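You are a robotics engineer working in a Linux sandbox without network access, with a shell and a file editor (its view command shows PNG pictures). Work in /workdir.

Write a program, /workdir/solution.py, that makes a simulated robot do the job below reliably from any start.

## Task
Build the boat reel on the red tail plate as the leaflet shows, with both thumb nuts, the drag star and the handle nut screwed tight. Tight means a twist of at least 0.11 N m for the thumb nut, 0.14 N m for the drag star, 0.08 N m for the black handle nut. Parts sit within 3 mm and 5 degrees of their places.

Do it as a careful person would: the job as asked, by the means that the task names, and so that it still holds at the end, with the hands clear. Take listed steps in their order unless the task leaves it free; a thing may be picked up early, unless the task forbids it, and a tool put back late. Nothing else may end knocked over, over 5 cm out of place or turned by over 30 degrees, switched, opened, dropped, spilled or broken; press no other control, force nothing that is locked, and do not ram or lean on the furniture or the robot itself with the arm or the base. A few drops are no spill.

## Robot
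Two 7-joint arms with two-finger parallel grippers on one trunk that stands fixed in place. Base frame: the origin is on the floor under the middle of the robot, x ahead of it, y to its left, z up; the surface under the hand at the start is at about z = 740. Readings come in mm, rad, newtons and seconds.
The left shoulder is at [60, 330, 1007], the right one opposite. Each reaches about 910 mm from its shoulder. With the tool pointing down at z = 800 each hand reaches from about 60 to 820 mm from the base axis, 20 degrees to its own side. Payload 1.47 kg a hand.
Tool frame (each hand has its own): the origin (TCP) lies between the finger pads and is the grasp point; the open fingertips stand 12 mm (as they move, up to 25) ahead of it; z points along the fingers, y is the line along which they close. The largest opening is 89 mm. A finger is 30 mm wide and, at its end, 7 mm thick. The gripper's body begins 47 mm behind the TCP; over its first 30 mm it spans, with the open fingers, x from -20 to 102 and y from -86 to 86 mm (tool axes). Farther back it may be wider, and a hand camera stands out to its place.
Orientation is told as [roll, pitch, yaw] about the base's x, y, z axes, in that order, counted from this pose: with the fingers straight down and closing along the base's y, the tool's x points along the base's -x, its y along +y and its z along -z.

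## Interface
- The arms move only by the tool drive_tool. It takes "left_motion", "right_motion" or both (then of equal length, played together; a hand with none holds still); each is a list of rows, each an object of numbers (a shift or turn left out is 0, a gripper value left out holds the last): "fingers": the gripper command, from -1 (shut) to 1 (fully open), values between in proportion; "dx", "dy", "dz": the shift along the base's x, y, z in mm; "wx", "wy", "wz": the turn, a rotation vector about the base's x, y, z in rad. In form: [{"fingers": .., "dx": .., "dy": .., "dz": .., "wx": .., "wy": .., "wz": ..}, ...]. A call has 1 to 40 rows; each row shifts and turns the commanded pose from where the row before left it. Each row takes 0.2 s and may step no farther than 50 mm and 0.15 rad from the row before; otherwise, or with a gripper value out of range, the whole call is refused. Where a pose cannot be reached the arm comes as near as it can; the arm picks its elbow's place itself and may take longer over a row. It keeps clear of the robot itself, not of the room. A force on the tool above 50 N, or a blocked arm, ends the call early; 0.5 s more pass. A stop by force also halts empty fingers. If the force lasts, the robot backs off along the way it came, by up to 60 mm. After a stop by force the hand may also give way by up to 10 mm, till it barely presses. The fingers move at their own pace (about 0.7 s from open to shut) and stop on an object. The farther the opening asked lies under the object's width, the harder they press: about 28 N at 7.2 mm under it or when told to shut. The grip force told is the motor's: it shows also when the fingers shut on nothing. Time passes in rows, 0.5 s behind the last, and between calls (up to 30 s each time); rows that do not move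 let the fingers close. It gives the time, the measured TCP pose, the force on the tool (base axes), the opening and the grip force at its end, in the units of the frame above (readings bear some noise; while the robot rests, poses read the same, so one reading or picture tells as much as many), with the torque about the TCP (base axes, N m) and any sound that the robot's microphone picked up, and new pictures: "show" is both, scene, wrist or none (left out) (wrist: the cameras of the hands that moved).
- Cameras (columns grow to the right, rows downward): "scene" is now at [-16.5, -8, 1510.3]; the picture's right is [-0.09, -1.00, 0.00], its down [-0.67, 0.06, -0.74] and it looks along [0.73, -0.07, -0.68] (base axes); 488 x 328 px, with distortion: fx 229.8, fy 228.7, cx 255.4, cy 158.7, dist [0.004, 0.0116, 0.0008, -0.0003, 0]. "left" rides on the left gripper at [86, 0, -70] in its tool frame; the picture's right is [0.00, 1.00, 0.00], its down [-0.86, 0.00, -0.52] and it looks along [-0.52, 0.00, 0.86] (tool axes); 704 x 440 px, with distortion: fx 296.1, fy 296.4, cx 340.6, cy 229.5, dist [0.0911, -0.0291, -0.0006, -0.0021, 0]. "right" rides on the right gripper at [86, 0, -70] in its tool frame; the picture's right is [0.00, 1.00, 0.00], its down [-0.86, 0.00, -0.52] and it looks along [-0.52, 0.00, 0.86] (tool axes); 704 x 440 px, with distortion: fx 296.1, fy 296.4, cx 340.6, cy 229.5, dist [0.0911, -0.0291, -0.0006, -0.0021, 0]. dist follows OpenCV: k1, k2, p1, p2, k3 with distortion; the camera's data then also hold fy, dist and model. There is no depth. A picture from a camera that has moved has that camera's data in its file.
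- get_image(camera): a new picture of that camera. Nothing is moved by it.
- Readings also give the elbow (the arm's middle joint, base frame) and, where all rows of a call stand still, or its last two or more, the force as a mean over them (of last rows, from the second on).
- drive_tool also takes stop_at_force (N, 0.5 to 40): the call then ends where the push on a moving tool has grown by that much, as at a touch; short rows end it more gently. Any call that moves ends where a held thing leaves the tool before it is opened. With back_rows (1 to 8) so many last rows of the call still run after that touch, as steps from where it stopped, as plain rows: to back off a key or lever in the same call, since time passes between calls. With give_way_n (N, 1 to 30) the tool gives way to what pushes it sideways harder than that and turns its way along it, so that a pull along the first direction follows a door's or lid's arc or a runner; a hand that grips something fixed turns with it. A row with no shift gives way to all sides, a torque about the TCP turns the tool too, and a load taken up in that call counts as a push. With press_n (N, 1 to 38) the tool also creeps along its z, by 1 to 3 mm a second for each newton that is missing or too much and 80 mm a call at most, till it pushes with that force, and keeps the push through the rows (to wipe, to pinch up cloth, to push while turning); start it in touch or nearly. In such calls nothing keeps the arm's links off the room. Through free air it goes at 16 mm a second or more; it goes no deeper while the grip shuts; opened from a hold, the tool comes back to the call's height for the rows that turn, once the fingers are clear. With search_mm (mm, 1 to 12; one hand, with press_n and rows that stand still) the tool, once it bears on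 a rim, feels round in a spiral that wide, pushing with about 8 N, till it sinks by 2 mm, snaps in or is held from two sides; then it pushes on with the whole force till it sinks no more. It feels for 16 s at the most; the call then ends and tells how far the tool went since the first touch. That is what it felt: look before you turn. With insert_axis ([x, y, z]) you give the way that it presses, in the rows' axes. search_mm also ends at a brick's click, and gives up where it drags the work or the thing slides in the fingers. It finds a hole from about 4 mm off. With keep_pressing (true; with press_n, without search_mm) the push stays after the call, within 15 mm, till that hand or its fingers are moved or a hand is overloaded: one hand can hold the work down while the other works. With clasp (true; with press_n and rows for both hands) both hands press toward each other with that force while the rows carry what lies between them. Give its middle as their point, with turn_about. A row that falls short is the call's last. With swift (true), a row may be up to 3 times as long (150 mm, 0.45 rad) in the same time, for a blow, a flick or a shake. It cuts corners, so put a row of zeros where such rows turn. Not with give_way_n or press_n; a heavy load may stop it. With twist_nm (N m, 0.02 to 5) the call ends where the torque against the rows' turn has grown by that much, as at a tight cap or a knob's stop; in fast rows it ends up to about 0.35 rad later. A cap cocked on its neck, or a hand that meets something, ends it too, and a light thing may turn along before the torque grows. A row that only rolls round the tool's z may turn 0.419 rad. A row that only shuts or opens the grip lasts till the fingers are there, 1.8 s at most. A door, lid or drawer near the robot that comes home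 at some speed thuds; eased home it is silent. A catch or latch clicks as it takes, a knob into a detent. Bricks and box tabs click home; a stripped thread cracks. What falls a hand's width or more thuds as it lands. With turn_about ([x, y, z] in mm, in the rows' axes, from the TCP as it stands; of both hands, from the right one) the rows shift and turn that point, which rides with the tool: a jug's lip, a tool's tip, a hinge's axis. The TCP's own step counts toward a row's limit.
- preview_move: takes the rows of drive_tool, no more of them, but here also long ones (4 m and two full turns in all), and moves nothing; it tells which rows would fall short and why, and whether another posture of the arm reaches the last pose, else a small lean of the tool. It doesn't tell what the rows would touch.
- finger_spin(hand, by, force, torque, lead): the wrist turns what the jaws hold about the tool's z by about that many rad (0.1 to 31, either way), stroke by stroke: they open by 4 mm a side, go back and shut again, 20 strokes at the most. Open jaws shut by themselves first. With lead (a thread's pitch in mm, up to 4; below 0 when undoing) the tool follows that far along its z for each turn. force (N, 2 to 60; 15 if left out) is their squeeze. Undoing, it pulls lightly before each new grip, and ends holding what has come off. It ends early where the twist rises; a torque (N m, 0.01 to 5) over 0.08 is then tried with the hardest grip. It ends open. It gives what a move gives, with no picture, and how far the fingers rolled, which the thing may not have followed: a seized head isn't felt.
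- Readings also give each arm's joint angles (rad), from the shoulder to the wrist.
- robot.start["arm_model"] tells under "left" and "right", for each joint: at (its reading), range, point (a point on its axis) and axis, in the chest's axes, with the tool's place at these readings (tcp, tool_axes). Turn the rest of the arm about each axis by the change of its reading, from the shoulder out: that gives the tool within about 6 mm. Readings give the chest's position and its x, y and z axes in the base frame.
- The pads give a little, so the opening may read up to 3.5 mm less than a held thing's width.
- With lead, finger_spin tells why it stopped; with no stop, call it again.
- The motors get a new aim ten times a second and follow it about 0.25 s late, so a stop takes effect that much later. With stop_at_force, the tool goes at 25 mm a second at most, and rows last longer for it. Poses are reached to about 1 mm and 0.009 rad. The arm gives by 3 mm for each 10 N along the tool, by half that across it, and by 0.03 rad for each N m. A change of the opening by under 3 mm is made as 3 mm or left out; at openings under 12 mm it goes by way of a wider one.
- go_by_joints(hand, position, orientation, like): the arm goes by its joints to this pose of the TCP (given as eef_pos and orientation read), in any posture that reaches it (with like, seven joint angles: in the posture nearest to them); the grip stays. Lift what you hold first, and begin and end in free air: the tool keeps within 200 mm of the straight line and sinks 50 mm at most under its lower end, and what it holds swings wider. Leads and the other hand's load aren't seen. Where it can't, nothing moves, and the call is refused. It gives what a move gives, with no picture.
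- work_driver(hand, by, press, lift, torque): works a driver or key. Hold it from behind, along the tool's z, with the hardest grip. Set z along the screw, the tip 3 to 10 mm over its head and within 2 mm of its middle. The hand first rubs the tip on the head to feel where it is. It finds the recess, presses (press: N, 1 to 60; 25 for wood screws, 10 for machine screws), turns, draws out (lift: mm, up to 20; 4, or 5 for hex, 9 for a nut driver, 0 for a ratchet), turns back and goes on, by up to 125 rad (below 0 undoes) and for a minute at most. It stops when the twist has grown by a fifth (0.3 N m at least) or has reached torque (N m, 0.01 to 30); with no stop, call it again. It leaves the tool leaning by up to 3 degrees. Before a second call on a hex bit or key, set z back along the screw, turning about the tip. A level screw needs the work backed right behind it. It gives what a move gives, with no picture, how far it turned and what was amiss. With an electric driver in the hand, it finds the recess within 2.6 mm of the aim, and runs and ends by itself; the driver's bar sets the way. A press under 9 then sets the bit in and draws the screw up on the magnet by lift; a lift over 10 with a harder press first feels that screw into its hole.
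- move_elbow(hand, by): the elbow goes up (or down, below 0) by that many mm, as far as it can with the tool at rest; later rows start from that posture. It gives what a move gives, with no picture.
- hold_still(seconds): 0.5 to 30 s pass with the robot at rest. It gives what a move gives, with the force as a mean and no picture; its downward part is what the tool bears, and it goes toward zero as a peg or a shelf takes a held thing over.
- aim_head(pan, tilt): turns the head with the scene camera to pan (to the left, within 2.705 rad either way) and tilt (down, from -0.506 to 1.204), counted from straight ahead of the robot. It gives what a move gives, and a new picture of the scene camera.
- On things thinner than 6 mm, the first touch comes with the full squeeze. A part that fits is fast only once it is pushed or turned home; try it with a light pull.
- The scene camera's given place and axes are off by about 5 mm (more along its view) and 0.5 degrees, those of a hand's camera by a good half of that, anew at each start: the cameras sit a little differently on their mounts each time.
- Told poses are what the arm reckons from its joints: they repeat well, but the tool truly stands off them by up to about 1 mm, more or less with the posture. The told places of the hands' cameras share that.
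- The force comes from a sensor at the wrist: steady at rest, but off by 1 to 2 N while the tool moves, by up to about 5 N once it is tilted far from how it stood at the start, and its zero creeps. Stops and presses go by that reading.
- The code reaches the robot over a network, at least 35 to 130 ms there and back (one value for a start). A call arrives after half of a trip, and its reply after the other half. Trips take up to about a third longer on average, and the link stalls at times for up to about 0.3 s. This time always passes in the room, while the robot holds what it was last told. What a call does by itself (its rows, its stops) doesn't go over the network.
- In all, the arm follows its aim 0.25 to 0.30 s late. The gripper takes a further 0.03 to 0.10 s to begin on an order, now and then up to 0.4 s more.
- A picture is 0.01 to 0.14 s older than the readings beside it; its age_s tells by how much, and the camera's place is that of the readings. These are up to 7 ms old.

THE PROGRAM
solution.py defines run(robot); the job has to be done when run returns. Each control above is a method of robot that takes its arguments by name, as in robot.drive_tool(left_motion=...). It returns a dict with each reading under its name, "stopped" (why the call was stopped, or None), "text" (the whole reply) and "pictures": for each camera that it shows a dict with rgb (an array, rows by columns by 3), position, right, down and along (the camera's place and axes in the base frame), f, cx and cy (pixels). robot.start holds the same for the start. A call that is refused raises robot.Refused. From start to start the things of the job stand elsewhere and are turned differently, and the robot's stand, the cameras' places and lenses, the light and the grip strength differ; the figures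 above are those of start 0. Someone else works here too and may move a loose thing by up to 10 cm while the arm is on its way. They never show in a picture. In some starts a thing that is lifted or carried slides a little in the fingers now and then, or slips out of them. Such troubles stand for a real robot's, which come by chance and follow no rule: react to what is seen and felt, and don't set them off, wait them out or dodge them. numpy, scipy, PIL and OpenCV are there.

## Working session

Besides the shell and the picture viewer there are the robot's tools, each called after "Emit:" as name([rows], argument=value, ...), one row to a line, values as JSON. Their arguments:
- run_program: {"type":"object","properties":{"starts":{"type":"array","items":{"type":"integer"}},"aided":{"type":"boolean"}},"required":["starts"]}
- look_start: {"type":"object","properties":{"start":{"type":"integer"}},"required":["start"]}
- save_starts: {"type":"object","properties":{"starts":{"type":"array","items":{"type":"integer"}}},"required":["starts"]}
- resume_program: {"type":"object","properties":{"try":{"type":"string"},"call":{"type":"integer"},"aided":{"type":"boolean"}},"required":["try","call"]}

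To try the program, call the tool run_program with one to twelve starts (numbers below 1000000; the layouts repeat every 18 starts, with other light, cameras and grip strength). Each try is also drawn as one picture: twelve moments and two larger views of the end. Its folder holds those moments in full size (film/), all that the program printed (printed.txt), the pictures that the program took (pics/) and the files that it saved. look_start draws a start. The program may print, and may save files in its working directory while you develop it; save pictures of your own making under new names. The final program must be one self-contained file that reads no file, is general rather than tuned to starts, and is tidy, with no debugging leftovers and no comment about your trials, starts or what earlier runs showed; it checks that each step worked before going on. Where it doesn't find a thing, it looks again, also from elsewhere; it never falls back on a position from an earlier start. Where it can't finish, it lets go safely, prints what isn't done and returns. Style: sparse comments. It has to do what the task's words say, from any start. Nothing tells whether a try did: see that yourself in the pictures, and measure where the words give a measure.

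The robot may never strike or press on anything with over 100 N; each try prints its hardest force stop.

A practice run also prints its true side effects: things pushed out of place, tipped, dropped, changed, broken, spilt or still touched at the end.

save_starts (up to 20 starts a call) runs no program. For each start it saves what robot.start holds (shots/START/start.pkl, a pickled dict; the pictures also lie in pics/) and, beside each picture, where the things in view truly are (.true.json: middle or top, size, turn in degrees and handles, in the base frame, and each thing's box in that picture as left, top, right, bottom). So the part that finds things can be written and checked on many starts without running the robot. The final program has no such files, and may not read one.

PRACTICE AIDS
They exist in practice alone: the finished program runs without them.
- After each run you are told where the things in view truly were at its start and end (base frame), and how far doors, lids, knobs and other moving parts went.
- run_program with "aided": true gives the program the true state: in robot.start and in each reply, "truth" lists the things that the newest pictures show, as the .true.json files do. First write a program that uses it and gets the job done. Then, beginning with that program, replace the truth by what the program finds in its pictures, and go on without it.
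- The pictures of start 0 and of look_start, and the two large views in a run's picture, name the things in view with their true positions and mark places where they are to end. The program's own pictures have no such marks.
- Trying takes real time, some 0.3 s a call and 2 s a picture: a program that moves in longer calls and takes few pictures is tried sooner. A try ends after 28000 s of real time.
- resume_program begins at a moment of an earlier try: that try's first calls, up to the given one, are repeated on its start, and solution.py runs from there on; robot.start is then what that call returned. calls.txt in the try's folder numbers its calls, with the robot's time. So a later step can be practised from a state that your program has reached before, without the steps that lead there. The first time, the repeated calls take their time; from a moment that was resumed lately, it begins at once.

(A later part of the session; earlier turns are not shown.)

```bash
cd /workdir; cat src/e_arms.py src/f_plans.py
```

```text
# ---------------------------------------------------------------- the arms

DOWN = turn(y=pi)
EYE = np.array([86.0, 0.0, -70.0])


def tool_pose(place, lean, yaw):
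    return shift(*place) @ turn(*lean) @ turn(z=yaw) @ DOWN


def lean_and_yaw(T):
    axis = np.cross(-UP, T[:3, 2])
    lean = unit(axis) * np.arctan2(norm(axis), -T[2, 2])
    return lean, yaw_of(turn(*-lean) @ T @ DOWN)


def line(A, B, step, swing=0.1, winding=None):
    """Poses from just after A to B."""
    (lean_a, yaw_a), (lean_b, yaw_b) = lean_and_yaw(A), lean_and_yaw(B)
    yaw = wrap(yaw_b - yaw_a) if winding is None else winding
    count = int(max(norm(B[:3, 3] - A[:3, 3]) / step, (norm(lean_b - lean_a) + abs(yaw)) / swing)) + 1
    return [tool_pose(A[:3, 3] + u * (B - A)[:3, 3], lean_a + u * (lean_b - lean_a), yaw_a + u * yaw)
            for u in np.arange(1, count + 1) / count]


class Hand:
    """The room that a hand takes up between two openings, as boxes in its frame, mirrored in y."""

    def __init__(self, narrow, wide):
        a, b, tip = narrow / 2, wide / 2, tip_of(narrow)
        boxes = np.array([(-15, 15, a, b + 7, tip - 40, tip),
                          (-11, 11, a + 7, b + 13.5, tip - 42, tip - 6),
                          (-19, 19, a + 2, b + 26, tip - 58, tip - 39),
                          (-19, 19, min(a + 2, 10), min(b + 45, 86), -80, tip - 53),
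                          (-21, 21, 0, 45, -77, -47),
                          (-35, 35, 0, 52, -150, -77),
                          (-58, 0, 0, 19, -150, -76),
                          (0, 112, 0, 22, -130, -50),
                          (-55, 55, 0, 55, -300, -150)])
        self.low, self.high = boxes[:, None, 0::2], boxes[:, None, 1::2]
        self.corners = np.array([(x, s * y, z) for box in boxes for s in (-1, 1)
                                 for x, y, z in itertools.product(*box.reshape(3, 2))])

    def gap(self, points):
        points = np.c_[points[:, 0], abs(points[:, 1]), points[:, 2]]
        points = points[(points[:, 1] < 100) & (points[:, 2] < 40) & (abs(points[:, 0] - 27) < 100)]
        outside = np.maximum(np.maximum(self.low - points, points - self.high), 0)
        return np.sqrt(np.einsum("bnk,bnk->bn", outside, outside).min(initial=225))


class Arm:
    def __init__(self, name, reply):
        self.name, self.side = name, 1 if name == "left" else -1
        self.shoulder = np.array([60, 330 * self.side, 1007])
        self.home = tool_pose((540, 460 * self.side, 980), np.zeros(3), pi)
        self.camera = Camera(reply["pictures"][name])
        self.read(reply)
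        self.aim, self.held, self.grip = self.tool, None, None

    def read(self, reply):
        axes = Rotation.from_euler("xyz", reply[self.name + "_orientation"]).as_matrix()
        self.tool = pose(reply[self.name + "_eef_pos"], axes) @ DOWN
        self.opening = reply[self.name + "_gripper_width"]
        self.force = np.array(reply[self.name + "_wrist_force"])
        self.joints = np.array(reply[self.name + "_joint angles"])

    def wrist(self, T):
        """For poses of the tool: the wrist's middle, the forearm's direction and that from the wrist to the tool."""
        along = T[..., :3, 2]
        flange = T[..., :3, 3] - 247 * along
        forearm = unit(flange - self.shoulder)
        for _ in range(2):
            offset = unit(forearm - along * (forearm * along).sum(-1, keepdims=True))
            middle = flange - 76 * offset
            span = norm(middle - self.shoulder, axis=-1, keepdims=True)
            straight = (middle - self.shoulder) / span
            cosine = np.clip((span ** 2 + 352 ** 2 - 297 ** 2) / (2 * 352 * span), -1, 1)
            forearm = straight * cosine - unit(UP - straight * straight[..., 2:]) * np.sqrt(1 - cosine ** 2)
        return middle, forearm, offset

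    def posture(self, T):
        """For poses of the tool: how far the wrist is from the shoulder, its roll and its bend."""
        middle, forearm, offset = self.wrist(T)
        roll = np.arctan2((forearm * T[..., :3, 1]).sum(-1), (forearm * T[..., :3, 0]).sum(-1))
        outward = (offset * unit((middle - self.shoulder) * [1, 1, 0])).sum(-1)
        bend = np.arccos(np.clip((forearm * T[..., :3, 2]).sum(-1), -1, 1)) * (outward > 0.2)
        return norm(middle - self.shoulder, axis=-1), roll, bend

    def strain(self, T):
        """A cost for poses of the tool, endless where they are out of reach."""
        span, roll, bend = self.posture(T)
        cost = ramp(span, 590, 640) ** 2 + ramp(span, 330, 220) + (roll / 2.2) ** 4 + 2 * ramp(bend, 0.8, 0.45)
        return np.where((span < 641) & (span > 220) & (abs(roll) < 2.3) & (bend > 0.45), cost, np.inf)

    def winding(self, goal):
        """The turn about the vertical that leads to the goal without passing the wrist's stop."""
        yaw = lean_and_yaw(goal)[1] - lean_and_yaw(self.aim)[1]
        roll = self.posture(goal)[1] - self.side * self.joints[6]
        return roll + wrap(yaw - roll)


class Rig:
    """The robot, with both arms' readings and aims kept up to date."""

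    def __init__(self, robot):
        self.robot = robot
        self.arms = [Arm(name, robot.start) for name in ("left", "right")]
        self.stopped, self.views = None, []

    def take(self, reply):
        self.stopped = reply["stopped"]
        for arm in self.arms:
            arm.read(reply)
        self.views = [View(arm.camera, reply["pictures"][arm.name], arm.tool, arm.opening)
                      for arm in self.arms if arm.name in reply["pictures"]]

    def drive(self, paths, opening=None, look=False, **options):
        """Plays the arms' paths together. Returns whether they ran to their end."""
        length = max(map(len, paths.values()))
        for first in range(0, length, 40):
            last = min(first + 40, length)
            for arm, path in paths.items():
                rows = []
                for i in range(first, last):
                    T = path[min(i, len(path) - 1)]
                    step = np.r_[T[:3, 3] - arm.aim[:3, 3], turn_of(T @ inv(arm.aim))]
                    rows.append(dict(zip(("dx", "dy", "dz", "wx", "wy", "wz"), step.round(6).tolist())))
                    arm.aim = T
                if opening is not None:
                    rows[0]["fingers"] = float(np.clip(opening / 44.4 - 1, -1, 1))
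                options[arm.name + "_motion"] = rows
            self.take(self.robot.drive_tool(show="wrist" if look and last == length else "none", **options))
            if self.stopped:
                for arm in paths:
                    arm.aim = arm.tool
                return False
        return True

    def fly(self, paths, opening=None, look=False):
        """Plays paths through free air, and corrects the aims by where the hands end."""
        if not self.drive({arm: path + path[-1:] for arm, path in paths.items()}, opening, look, swift=True):
            return False
        for arm in paths:
            error = twist_of(inv(arm.aim) @ arm.tool)
            arm.aim = arm.aim @ from_twist(error * (1 if norm(error[:3]) > 1 or norm(error[3:]) > 0.009 else 0.3))
        return True

    def slide(self, arm, goal, step, force=None, **options):
        """Goes straight to the goal, or till the tool meets this force."""
        if force:
            options["stop_at_force"] = force
        return self.drive({arm: line(arm.aim, goal, step)}, **options)

    def fingers(self, arm, opening):
        self.drive({arm: [arm.aim]}, opening)

    def unwind(self, arm):
        """Brings an arm home in its usual posture."""
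        try:
            self.take(self.robot.go_by_joints(hand=arm.name, position=arm.home[:3, 3].tolist(), orientation=[0, 0, pi],
                                              like=[-0.23, 0.2, 0, 1.8, 0, 1.2, -0.2]))
            arm.aim = arm.tool
        except self.robot.Refused:
            self.fly({arm: line(arm.aim, arm.home, 50, 0.3, arm.winding(arm.home))})

# ---------------------------------------------------------------- planning

BACK = 55.0     # how far a hand stands back along its fingers before a grasp and after a release
SPARE = 9.0     # how much wider than a part the fingers open


class Room:
    """What a hand must keep clear of: the table, the slabs on it and the points of all other things."""

    def __init__(self, slabs, things):
        self.heights = np.zeros((1600, 1300), np.uint8)
        for shape, T in slabs:
            outline = apply(T, shape.prisms[0].corners)[:, :2] + [0, 800]
            cv2.fillConvexPoly(self.heights, cv2.convexHull(np.rint(outline).astype(np.int32)), int(BOARD))
        cloud = np.concatenate([apply(T, shape.edges[:, 0]) for shape, T in slabs]
                               + [apply(T, shape.cloud) for shape, T in things])
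        self.cloud = cloud[np.argsort(cloud[:, 2])]

    def near(self, point, radius):
        room = copy.copy(self)
        room.cloud = self.cloud[norm(self.cloud[:, :2] - point[:2], axis=1) < radius]
        return room

    def above_ground(self, points):
        u, v = np.clip(points[..., 0], 0, 1299).astype(int), np.clip(points[..., 1] + 800, 0, 1599).astype(int)
        return (points[..., 2] - TABLE - self.heights[v, u]).min(-1)

    def gap(self, arm, T, hand):
        corners = apply(T, hand.corners)
        gap = self.above_ground(corners)
        points = self.cloud[np.searchsorted(self.cloud[:, 2], corners[:, 2].min() - 15):]
        if T[2, 2] > -0.9:
            wrist = arm.wrist(T)[0]
            gap = min(gap, wrist[2] - TABLE - 85, norm(points - wrist, axis=1).min(initial=99) - 70)
        return min(gap, hand.gap((points - T[:3, 3]) @ T[:3, :3])) if gap > 0 else gap

    def gap_to(self, shape, T):
        """The gap to the box round a carried shape."""
        corners = apply(T, shape.corners)
        points = apply(inv(T), self.cloud[np.searchsorted(self.cloud[:, 2], corners[:, 2].min() - 15):])
        outside = np.maximum(abs(points - shape.centre) - np.ptp(shape.corners, axis=0) / 2, 0)
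        return min(self.above_ground(corners), norm(outside, axis=1).min(initial=99))


def route(arm, goal, room, opening):
    """A clear path that rises, crosses and sinks to the goal; None if there is none."""
    hand, yaw = Hand(min(opening, arm.opening), max(opening, arm.opening)), arm.winding(goal)
    step, swing = (40, 0.2) if arm.held else (55, 0.3)

    def clear(poses, margin, load):
        span, _, bend = arm.posture(np.array(poses))
        return (span < 646).all() and (bend > 0.25).all() and all(
            room.gap(arm, T, hand) > margin and (not load or room.gap_to(load.shape, T @ arm.grip) > margin)
            for T in poses[::-1])

    rises = (0, 15, 35, 60, 100, 150)
    for margin in (12, 5):
        for first, last, detour in sorted(itertools.product(rises, rises, (0, 70, 150)), key=sum):
            A, B = shift(z=first) @ arm.aim, shift(z=last) @ goal
            middle = shift(x=-detour) @ line(A, B, 2, 0.02, yaw)[len(line(A, B, 2, 0.02, yaw)) // 2]
            half = yaw / 2 + wrap(lean_and_yaw(middle)[1] - lean_and_yaw(A)[1] - yaw / 2)
            legs = [(A, middle, half), (middle, B, yaw - half)] if detour else [(A, B, yaw)]
            if (clear([A, B], margin, arm.held) and clear(line(B, goal, 15), 0.3, None)
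                    and clear([T for P, Q, a in legs for T in line(P, Q, 15, 0.1, a)], margin, arm.held)):
                path = [T for P, Q, a in legs for T in line(P, Q, step, swing, a)]
                return ((line(arm.aim, A, step) + [A] if first else []) + path
                        + ([B] + line(B, goal, step) if last else []))
    return None


def viewpoint(arms, point, distance, room, things, eyes, rng):
    """An arm and a pose from which its camera sees the point well, and not from where these eyes did."""
    count = 3000
    axes = attitudes(count, 0.75, rng) @ DOWN[:3, :3]
    pitch, aside = rng.uniform(0.1, 0.7, count), rng.normal(size=count) * 0.2
    sight = unit(np.c_[-np.sin(pitch), aside, np.cos(pitch)])
    away = rng.uniform(distance, distance + 110, count)
    tools = np.tile(np.eye(4), (count, 1, 1))
    tools[:, :3, :3] = axes
    tools[:, :3, 3] = point - np.einsum("nij,nj->ni", axes, EYE + sight * away[:, None])
    sight = np.einsum("nij,nj->ni", axes, sight)
    cost = (away - distance) / 50 + 2 * abs(aside) + 2 * abs(np.arccos(-sight[:, 2]) - 0.6) + 3 * (1 + axes[:, 2, 2])
    cost += sum(4 * ramp(norm(sight - unit(point - eye), axis=1), 0.9, 0) for eye in eyes)
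    options = [(c, arm, i) for arm, extra in arms for i, c in enumerate(
        cost + extra + arm.strain(tools) + 0.15 * abs(arm.posture(tools)[1] - arm.side * arm.joints[6])) if c < np.inf]
    best, hand = (np.inf, None, None), Hand(89, 89)
    for cost, arm, i in sorted(options, key=lambda option: option[0])[:600]:
        if cost < best[0] and room.gap(arm, tools[i], hand) > 14:
            eye = apply(tools[i], EYE)
            rays = point + 8 * DIRECTIONS[::12] - eye
            for shape, T in things:
                cost += 4 * (shape.cast(T, eye, rays)[0] < (0.95 if PINE in shape.colours else 9)).mean()
            best = min(best, (cost, arm, tools[i]), key=lambda option: option[0])
    return best[1:]


def holds(part, pitches):
    """Where the pads may sit on a part: the tool's poses about its grip line, and their costs."""
    low, high = part.grip[2:]
    heights = np.arange(low - 12, high + 12, 1 if high - low < 15 else 2.5)
    pitch, aside, height = (a.ravel() for a in np.meshgrid(pitches, np.arange(-21, 22, 3), heights))
    z = np.linspace(low, high, 30) - height[:, None]
    sine, cosine = np.sin(pitch)[:, None], np.cos(pitch)[:, None]
    across, deep = -aside[:, None] * cosine - z * sine, -aside[:, None] * sine + z * cosine
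    covered = (abs(across) <= part.slack) & (deep > 0.3) & (deep < 36)
    length, wanted = covered.mean(1) * (high - low), min(high - low, 14)
    middle = (across * covered).sum(1) / np.maximum(covered.sum(1), 1)
    shallow = ramp((deep * covered).max(1), 5, 1)
    cost = 5 * ramp(length, wanted, 0) ** 2 - 0.02 * length + (middle / 10) ** 2 + shallow
    good = length > 0.38 * wanted
    tools = np.tile(np.eye(4), (good.sum(), 1, 1))
    tools[:, :3, :3] = Rotation.from_rotvec(pitch[good, None] * [0, 1, 0]).as_matrix()
    tools[:, 0, 3], tools[:, 2, 3] = aside[good], height[good]
    return tools @ DOWN @ shift(z=-tip_of(part.width)), cost[good], pitch[good]


def tightness(gap):
    return 3 * ramp(gap, 3.5, 0) ** 2 if gap > 0.6 else np.inf


def way_cost(arm, T, room, hand, back=True):
    """The cost of the hand's gaps in this pose and on the way back along its fingers."""
    cost = tightness(room.gap(arm, T, hand))
    for distance in (BACK / 2, BACK) * back:
        if cost < np.inf:
            cost = max(cost, tightness(room.gap(arm, T @ shift(z=-distance), hand)))
    return cost


class Plan:
    """The grasp is the tool's pose in the part's frame; the goal is the part's pose at its release."""

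    def __init__(self, cost, arm, start, grasp, goal, parks):
        self.cost, self.arm, self.start, self.grasp, self.goal, self.parks = cost, arm, start, grasp, goal, parks


def yaws(count):
    return np.array([turn(z=2 * pi * k / count) for k in range(count)])


def to_seat(part, seat, arm, grasp, room):
    """The cheapest way to seat a part that is held so: cost and goal."""
    hand, rise = Hand(part.width, part.width + SPARE), shift(z=part.tip - part.seat[2, 3] + 8)
    goals = seat[None] if part.spins == 1 else seat @ yaws(24)
    strokes = [turn(z=-a) for a in ((0, 0.8, 1.6) if part.thread else (0,))]
    tools = goals @ grasp
    strain = np.max([arm.strain(P) for P in (rise @ tools, tools @ shift(z=-BACK * (not part.thread)),
                                             *[goals @ S @ grasp for S in strokes])], axis=0)
    drops = [d for d in (0, 3, 7, 12, 20) if d == 0 or not part.thread and d < rise[2, 3] - 20]
    best = np.inf, None
    for i, drop in sorted(itertools.product(range(len(goals)), drops), key=lambda o: strain[o[0]] + o[1] / 4):
        cost, goal = strain[i] + drop / 4, shift(z=drop) @ goals[i]
        if cost >= best[0] - 0.1:
            break
        for S in strokes:
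            if cost < best[0]:
                cost += way_cost(arm, goal @ S @ grasp, room, hand, not part.thread) / len(strokes)
        if cost < best[0]:
            best = cost, goal
    return best


def to_table(part, start, spot, arm, grasp, room):
    """The cheapest way to set a part down that is held so, upright if it can be: cost and goal."""
    hand, shape = Hand(part.width, part.width + SPARE), part.shape
    pivot = apply(grasp, (0, 1, 0)) - grasp[:3, 3]
    rests = [(a / 20, a) for a in (0, 10, 20, 30) if a <= part.settles]
    if tilt_of(start) > 1:
        rests += [(5 if tilt_of(start) > 2.2 else 12, 90), (6 if tilt_of(start) > 2.2 else 14, 78)]
    best = np.inf, None
    for (extra, angle), sign in itertools.product(rests, (1, -1)):
        T = turn(*sign * np.radians(angle) * pivot)
        if (T @ grasp)[2, 2] > -0.45 or angle == 0 and sign < 0:
            continue
        T = shift(*-apply(T, shape.centre)[:2], -apply(T, shape.corners)[:, 2].min()) @ T
        drop = max(0, 1.5 - apply(T @ grasp, hand.corners)[:, 2].min())
        goals = shift(*spot[:2], TABLE + drop) @ yaws(16) @ T
        costs = extra + (drop / 3) ** 2 + arm.strain(goals @ grasp) + arm.strain(shift(z=60) @ goals @ grasp)
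        for i in np.argsort(costs)[:5] if drop < 7 else ():
            if costs[i] < best[0] and way_cost(arm, goals[i] @ grasp, room, hand) < np.inf:
                best = costs[i], goals[i]
    return best


def plan_move(part, arms, room, destination, pitches, shunned, limit):
    """The cheapest grasp that suits both where the part lies and one of the destination's goals."""
    hand, options, known = Hand(part.width, part.width + SPARE + 3), [], {}
    local, hold_costs, pitch = holds(part, pitches)
    starts = [part.pose] + [part.pose @ part.flip] * (part.flips and tilt_of(part.pose) > 1)
    closings = np.arange(24) * pi / 12 if part.closing is None else part.closing
    for (arm, extra), start, closing in itertools.product(arms, starts, closings):
        frame = shift(*part.grip[:2]) @ turn(z=closing - pi / 2)
        chosen = np.flatnonzero((start @ frame)[2, :3] @ local[:, :3, 2].T < -0.45)
        tools = start @ frame @ local[chosen]
        lean = np.arccos(-tools[:, 2, 2].clip(-1, 1))
        ground = room.above_ground(hand.corners[::2] @ tools[:, :3, :3].transpose(0, 2, 1) + tools[:, None, :3, 3])
        cost = hold_costs[chosen] + extra + 1.5 * lean + np.maximum(arm.strain(tools), arm.strain(tools @ shift(z=-BACK)))
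        cost += np.where(np.isfinite(arm.strain(shift(z=35) @ tools)) & (ground > 0.6), 0, np.inf)
        cost += sum(2 * ramp(norm(tools[:, :3, 1] - T[:3, 1], axis=1), 0.6, 0) for T in shunned)
        options += [(c + 0.5 * min(abs(pitch[i]), 1), arm, start, frame, i, closing)
                    for c, i in zip(cost, chosen) if c < limit]
    around, best = room.near(part.pose[:3, 3], 300), None
    options.sort(key=lambda option: option[0])
    for cost, arm, start, frame, i, closing in options[:1500] + options[1500::1 + len(options) // 5000]:
        key = arm, i, id(start), closing * (part.spins == 1)
        if cost >= limit:
            break
        if cost + known.get(key, (0,))[0] >= limit:
            continue
        grasp = frame @ local[i]
        own = apply(inv(grasp), part.shape.cloud)
        cost += tightness(hand.gap(own[(abs(own[:, 1]) > part.width / 2 + 1.2) | (own[:, 2] < -30)]))
        if cost < limit:
            cost += way_cost(arm, start @ grasp, around, hand)
        if cost < limit:
            if key not in known:
                more, goal = destination(arm, start, grasp)
                known[key] = more, None if goal is None else goal @ grasp
            if cost + known[key][0] < limit:
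                limit = cost + known[key][0] - 0.15
                best = Plan(limit, arm, start, grasp, known[key][1] @ inv(grasp), False)
    return best


def plan_strokes(part, seat, arms, room):
    """How to turn a nut on its rod: the arm, the grasp, and the nut's yaws that a stroke runs from and to."""
    hand, turns = Hand(part.width, part.width + SPARE), yaws(48)
    local, costs, pitch = holds(part, np.radians(np.arange(-24, 25, 4)))
    costs, best = costs + 4 * abs(pitch), (np.inf,)
    for i, (arm, extra) in itertools.product(np.argsort(costs)[:400], arms):
        if costs[i] + extra + 1.5 >= best[0]:
            continue
        tools = seat @ turns @ local[i]
        fine = np.isfinite(arm.strain(tools) + arm.strain(shift(z=9) @ tools))
        gaps = np.zeros(48)
        for k in np.flatnonzero(fine) if fine.sum() > 7 else ():
            gaps[k] = room.gap(arm, tools[k], hand)
        for first in np.flatnonzero((gaps > 1) & (np.roll(gaps, 1) <= 1)):
            run = np.roll(gaps, -first)
            count = min(np.argmin(run > 1), 31)
            cost = costs[i] + extra + 45 / count + tightness(run[:count].min())
            if count > 7 and cost < best[0]:
                best = cost, arm, local[i], (first + count - 1) * pi / 24, first * pi / 24
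    return best[1:]
```

```bash
cd /workdir; for f in build data prep rec load dims; do echo "#### $f"; cat dev/$f.py; done; echo '#### /tmp/h'; cat /tmp/h.py; echo '#### /tmp/i'; cat /tmp/i.py
```

```text
#### build
import glob
def build(path='/workdir/dev/sol.py'):
    s='\n'.join(open(f).read() for f in sorted(glob.glob('/workdir/src/*.py')))
    open(path,'w').write(s); return s
if __name__=='__main__': build()
#### data
import sys,pickle; sys.path.insert(0,'/workdir/dev')
import build; build.build()
from sol import *
np.set_printoptions(precision=2,suppress=True,linewidth=200)
from load import load,grid
from rec import stream
RUNS=['007_start%d'%s for s in (1,2,4,5,7,8,9,14,17)]+['006_start13']
def tool_of(r,h): return pose(r[h+'_eef_pos'],Rotation.from_euler('xyz',r[h+'_orientation']).as_matrix()@np.diag([-1.,1,-1]))
def views_of(L,cams=None):
    cams=cams or {}; out=[]; last=None
    for tag,r in L:
        if 't' in r: last=r
        for h,p in r['pictures'].items():
            if h=='scene': continue
            if h not in cams: cams[h]=Camera(p)
            v=View(cams[h],p,tool_of(last,h),last[h+'_gripper_width']); v.tag=tag; v.hand=h; v.truth=r.get('truth',[]); v.r=last; out.append(v)
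    return cams,out
def truths(V,name):
    for v in V:
        for t in v.truth:
            if name in t['name']: return t
def draw(v,items,X=None,w=None,out=440,dots=True):
    im=v.rgb[:,:,::-1]
    if X is None: c=np.array([352,220.]); s=1.; size=(704,440)
    else:
        c=v.project(np.array(X,float)); wp=w*v.focal[0]/((X-v.eye)@v.pose[:3,2]); s=out/2/wp; size=(out,out)
    M=np.array([[s,0,size[0]/2-s*c[0]],[0,s,size[1]/2-s*c[1]]]); im=cv2.warpAffine(im,M,size,flags=cv2.INTER_CUBIC)
    for i,(sh,T) in enumerate(items):
        t=Trace(v,sh,T,items[:i]+items[i+1:],2)
        for p in t.pixels@M[:,:2].T+M[:,2]: cv2.circle(im,tuple((p*16).astype(int)),14 if X is not None else 8,(0,255,0),-1,cv2.LINE_AA,4)
    return im
#### prep
from dims import *
import time
def prep(run,tags=None):
    cams,V=views_of([x for x in load(run) if x[0] not in('park','start') and (tags is None or x[0] in tags)]); R,th,J=calib(V)
    for v in V: v.place()
    S=[v for v in V if v.tag=='survey']
    for c in cams.values(): c.balance([v for v in S if v.camera is c and v.eye[0]<J[0]-50])
    return V,S,R,th,J
TN={'spool':'yellow spool','foot':'reel foot','pillar':'frame pillar','bridge plate':'bridge plate','pinion':'steel pinion','main gear':'brass main gear','drag washer':'black drag washer','spacer':'brass spacer','side cover':'red side cover','thumb nut':'thumb nut','drag star':'drag star','crank':'crank handle','handle nut':'black handle nut'}
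def error(p,T,truth):
    ts=[t for t in truth if t['name']==TN[p.name]]
    if not ts: return None,'?'
    c=apply(T,p.shape.centre); t=min(ts,key=lambda t:norm(t['centre']-c)); tt=t['tilt'] if not p.flips else min(t['tilt'],180-t['tilt'])
    dy=np.degrees(wrap((yaw_of(T)-np.radians(t['yaw']+(0 if p.spins==5 else 90)))*p.spins))/max(p.spins,1) if not t['tilt'] else 0
    c=apply(T,[0,0,4.5]) if p.spins==5 else c; d=c-t['centre']; d[:2]*=0.4 if p.spins==5 else 1; bad=norm(d)>3 or abs(np.degrees(tilt_of(T))-tt)>4 or abs(dy)>3
    return bad,'d%s tilt %.0f/%d dyaw %.1f'%(np.round(d,1),np.degrees(tilt_of(T)),tt,dy)
#### rec
"""Dev-only wrapper: logs every call (arguments, reply, pictures) to log.pkl as a stream."""
import pickle, cv2, numpy as np, time
class Rec:
    def __init__(s,robot,n0=0):
        s._r=robot; s.start=robot.start; s.Refused=robot.Refused; s.n=n0; s.tag=''
        s._f=open('log.pkl','wb'); s._t=open('log.txt','w'); s._keep('start',{},robot.start)
    def note(s,*a): print(*a,file=s._t,flush=True)
    def _keep(s,name,kw,r):
        r=dict(r); r['pictures']={c:{**p,'rgb':cv2.imencode('.png',p['rgb'])[1]} for c,p in r.get('pictures',{}).items()}
        r['call']=(s.n,name,kw); pickle.dump((s.tag,r),s._f); s._f.flush()
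        if name=='start' or 't' not in r: return
        hs=[h for h in('left','right') if h+'_motion' in kw or kw.get('hand')==h]
        o={k:v for k,v in kw.items() if 'motion' not in k and k not in('show','hand')}
        x=[l for l in r['text'].split('\n') if l and not l.startswith(('t:','left_','right_','chest','head','left joints','right joints'))]
        f=lambda v,d:' '.join('%.*f'%(d,a) for a in v)
        s.note(s.n,'%.1f'%r['t'],s.tag,'' if name=='drive_tool' else name,o or '',*['%s[%s|%s] F[%s] M[%s] w%.1f g%.0f'%(h[0],f(r[h+'_eef_pos'],1),f(r[h+'_orientation'],3),f(r[h+'_wrist_force'],1),f(r[h+'_wrist_torque'],2),r[h+'_gripper_width'],r[h+'_gripper_force']) for h in hs],x or '')
    def __getattr__(s,name):
        fn=getattr(s._r,name)
        def call(**kw):
            r=fn(**kw); s.n+=1; s._keep(name,kw,r); return r
        return call
def stream(run,decode=True):
    out=[]
    with open(f'/workdir/runs/{run}/log.pkl','rb') as f:
        while True:
            try: t,r=pickle.load(f)
            except (EOFError,pickle.UnpicklingError): break
            if decode:
                for p in r['pictures'].values(): p['rgb']=cv2.imdecode(p['rgb'],1)
            out.append((t,r))
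    return out
#### load
import pickle,cv2,numpy as np
def load(run):
    L=pickle.load(open(f'/workdir/runs/{run}/log.pkl','rb'))
    for t,r in L:
        for p in r['pictures'].values(): p['rgb']=cv2.imdecode(p['rgb'],1)
    return L
def grid(ims,n):
    ims=list(ims)+[ims[0]*0]*(-len(ims)%n)
    return np.vstack([np.hstack(ims[i:i+n]) for i in range(0,len(ims),n)])
#### dims
from data import *
np.set_printoptions(precision=2,suppress=True,linewidth=200)
def basis(shape):
    """per edge sample: displacement for each of 6 params (x,y,grow x,grow y,z0,z1) of its prism"""
    e=shape.edges; D=np.zeros((len(e),6,3)); D[:,0,0]=1; D[:,1,1]=1
    for i,p in enumerate(shape.prisms):
        m=shape.owners==i; n=e[m,2].copy(); vert=np.abs(e[m,3,2])<0.5
        if len(p.limits)>12: D[m,2]=n
        else:
            c=p.corners.mean(0); h=np.ptp(p.corners,axis=0)/2; q=(e[m,0]-c)/h
            D[m,2,0]=q[:,0]; D[m,3,1]=q[:,1]
        z0,z1=p.corners[:,2].min(),p.corners[:,2].max(); u=(e[m,0,2]-z0)/(z1-z0); D[m,4,2]=1-u; D[m,5,2]=u
    return D
def normal(views,things,free_cam,blockers=(),blur=1.2):
    """things: (shape,T,spread). Returns Schur-reduced H,g over the dims of all things."""
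    cams=list(dict.fromkeys(v.camera for v in views)); nd=[6*len(t[0].prisms) for t in things]; off=np.cumsum([0]+nd); N=off[-1]
    sp=np.r_[np.tile([3,3,3,.008,.008,.008,.01] if free_cam else [1e-3]*3+[1e-6]*4,len(cams)),np.ravel([t[2] for t in things])]
    H=np.zeros((N+len(sp),)*2); g=np.zeros(len(H)); placed=[t[:2] for t in things]
    for v in views:
        for i,(sh,T) in enumerate(placed):
            t=Trace(v,sh,T,placed[:i]+placed[i+1:]+list(blockers),5)
            if not len(t.index): continue
            r,w=t.pull(np.zeros(len(t.index)),blur); J=np.zeros((len(r),len(H))); s=t.slopes(T); k=N+7*cams.index(v.camera)
            J[:,k:k+6]=-t.slopes(v.pose); J[:,k+6]=((t.pixels-v.camera.middle)*t.normals).sum(1); k=N+7*len(cams)+6*i; J[:,k:k+6]=s
            d=np.einsum('npk,nk->np',basis(sh)[t.index],s[:,:3])
            for p in range(6): J[np.arange(len(r)),off[i]+6*sh.owners[t.index]+p]=d[:,p]
            H+=J.T@(J*w[:,None]); g+=J.T@(w*r)
    H[N:,N:]+=np.diag(sp**-2.)*4; X=np.linalg.solve(H[N:,N:],np.c_[H[N:,:N],g[N:]])
    return H[:N,:N]-H[:N,N:]@X[:,:N], g[:N]-H[:N,N:]@X[:,N]
def report(H,g,shapes):
    x=np.linalg.solve(H+np.eye(len(H))*8,g).reshape(-1,6); k=0
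    for sh in shapes:
        for p in sh.prisms:
            lo,hi=p.corners.min(0),p.corners.max(0); c=(lo+hi)/2; d=x[k]; k+=1
            w=2*np.abs(p.limits[0]-p.normals[0]@c)*2/(1+1*np.cos(pi/(len(p.limits)-2)))/2*(1+np.cos(pi/(len(p.limits)-2)))/np.cos(pi/(len(p.limits)-2))/2
            size=('D %.1f%+.2f'%(hi[0]-lo[0],2*d[2])) if len(p.limits)>12 else 'X %.1f%+.2f Y %.1f%+.2f'%(hi[0]-lo[0],2*d[2],hi[1]-lo[1],2*d[3])
            print(' c%d x %.1f%+.2f y %.1f%+.2f %s z %.1f%+.2f..%.1f%+.2f'%(p.colour,c[0],d[0],c[1],d[1],size,lo[2],d[4],hi[2],d[5]))
def jig_of(V):
    t=truths(V,'tail'); return np.array([round(t['centre'][0]/10)*10,round((t['centre'][1]+6)/10)*10,740.])
def calib(V,tags=('reel',)):
    J=jig_of(V); R=[v for v in V if v.tag in tags]
    th=[(JIG,shift(*J),[3,3,.3,.003,.003,.01]),(TAIL,shift(*J)@shift(z=12),[3,3,.3,.003,.003,.03])]
    P=calibrate(R,th); return R,[(a[0],p,a[2]) for a,p in zip(th,P)],J
NAMES={'yellow spool':SPOOL,'reel foot':FOOT,'frame pillar':PILLAR,'bridge plate':BRIDGE,'steel pinion':PINION,'brass main gear':GEAR,'black drag washer':WASHER,'brass spacer':SPACER,'red side cover':COVER,'thumb nut':THUMB_NUT,'drag star':STAR,'crank handle':CRANK,'black handle nut':CAP_NUT}
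def true_pose(t):
    sh=NAMES[t['name']]; y=np.radians(t['yaw']+(0 if sh is STAR else 90)); T=turn(z=y); c=np.array(t['centre'])-apply(T,sh.centre); c[2]=t['foot_top_z'][0]
    return shift(*c)@T
def cases(V):
    for tag in dict.fromkeys(v.tag for v in V if '@' in v.tag):
        W=[v for v in V if v.tag==tag]; n,c=tag.split('@'); c=np.array(eval(c))
        ts=[[t for t in v.truth if t['name']==n and norm(t['centre']-c)<2] for v in W]
        if all(ts) and len({t[0]['yaw'] for t in ts})==1: yield n,ts[0][0],W
#### /tmp/h
import sys,time; sys.path.insert(0,'/workdir/dev')
from prep import *
rng=np.random.default_rng(0); ims=[]
def log(a,c,m,n,F): print('  blob %d c%d'%(a,c),m.round(),n,*['| %s%s s%.0f f%.2f e%.2f m%.1f'%(f.part.name,'' if f.upright else '*',f.score,f.fill,f.edges,f.merit) for f in F[:3]])
for run in (sys.argv[1:] or RUNS):
    V,S,R,th,J=prep(run,('survey','reel')); t0=time.time()
    s=Sight(S,(J[:2]+[-345,-620],J[:2]+[330,620]),[t[:2] for t in th])
    T=find_fixture(LEAFLET,CREAM,s,rng); T=T@turn(z=pi*(abs(yaw_of(T))>2)); s.explain((LEAFLET_ROOM,T)); ims.append(draw(S[-3],[(LEAFLET,T)]))
    K=kit(); identify(K,s,rng,log if sys.argv[1:] else None); truth=[t for v in S for t in v.truth]
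    print(run,'%.0fs'%(time.time()-t0))
    for p in K:
        if p.pose is None: print('   MISSING',p.name); continue
        bad,e=error(p,p.pose,truth)
        if bad or bad is None or tilt_of(p.pose)>0.01: print('   ','BAD' if bad else 'ok ',p.name,e)
cv2.imwrite('/workdir/v/a.png',grid([cv2.resize(i,(528,330),interpolation=cv2.INTER_AREA) for i in ims],3))
#### /tmp/i
import sys,time; sys.path.insert(0,'/workdir/dev')
from prep import *
rng=np.random.default_rng(0); ims=[]; Q={}
for run in RUNS:
    V,S,R,th,J=prep(run); area=(J[:2]+[-345,-620],J[:2]+[330,620])
    s=Sight(S,area,[t[:2] for t in th]); pl=[]
    for side in(1,-1):
        T=find_fixture(PLANKS[side],PINE,s,rng,side); pl.append((PLANKS[side],T@turn(z=pi*(abs(yaw_of(T))>2))))
    T=find_fixture(LEAFLET,CREAM,s,rng); s.explain((LEAFLET_ROOM,T@turn(z=pi*(abs(yaw_of(T))>2)))); fixed=list(s.things)
    K=kit(); identify(K,s,rng)
    for n,t,W in cases(V):
        c=np.array(t['centre']); p=next(p for p in K if TN[p.name]==n)
        others=[(q.shape,q.pose) for q in K if q.pose is not None and norm(apply(q.pose,q.shape.centre)-c)>8 and norm(apply(q.pose,q.shape.centre)-c)<200]
        s=Sight(W,area,fixed+others); shown=s.of(c,p.shape.radius)
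        if len(shown)<2 or norm(W[0].eye-W[1].eye)<40: continue
        F=sorted(matches(p,shown,c+rng.normal(size=(2400,3))*4,s.things+pl,rng,2),key=lambda m:-m.merit)
        if not F: print(run,'NONE',n); ims+=[draw(w,others,c,60,300) for w in W[:2]]; continue
        m=F[0]
        bad,e=error(p,m.pose,[t]); Q.setdefault(p.name,[]).append([m.fill,m.edges])
        if bad or 'handle' in p.name:
            print(run,'BAD' if bad else 'ok ',p.name,e,*['| t%.0f s%.0f h%.2f e%.2f m%.1f'%(np.degrees(tilt_of(f.pose)),f.score,f.holes,f.edges,f.merit) for f in F[:3]])
            if bad: ims+=[draw(w,[(p.shape,m.pose)],c,p.shape.radius*1.5,300) for w in W[:2]]
for n in Q: print(n,np.min(Q[n],0),np.median(Q[n],0))
cv2.imwrite('/workdir/v/b.png',grid(ims,6))
```

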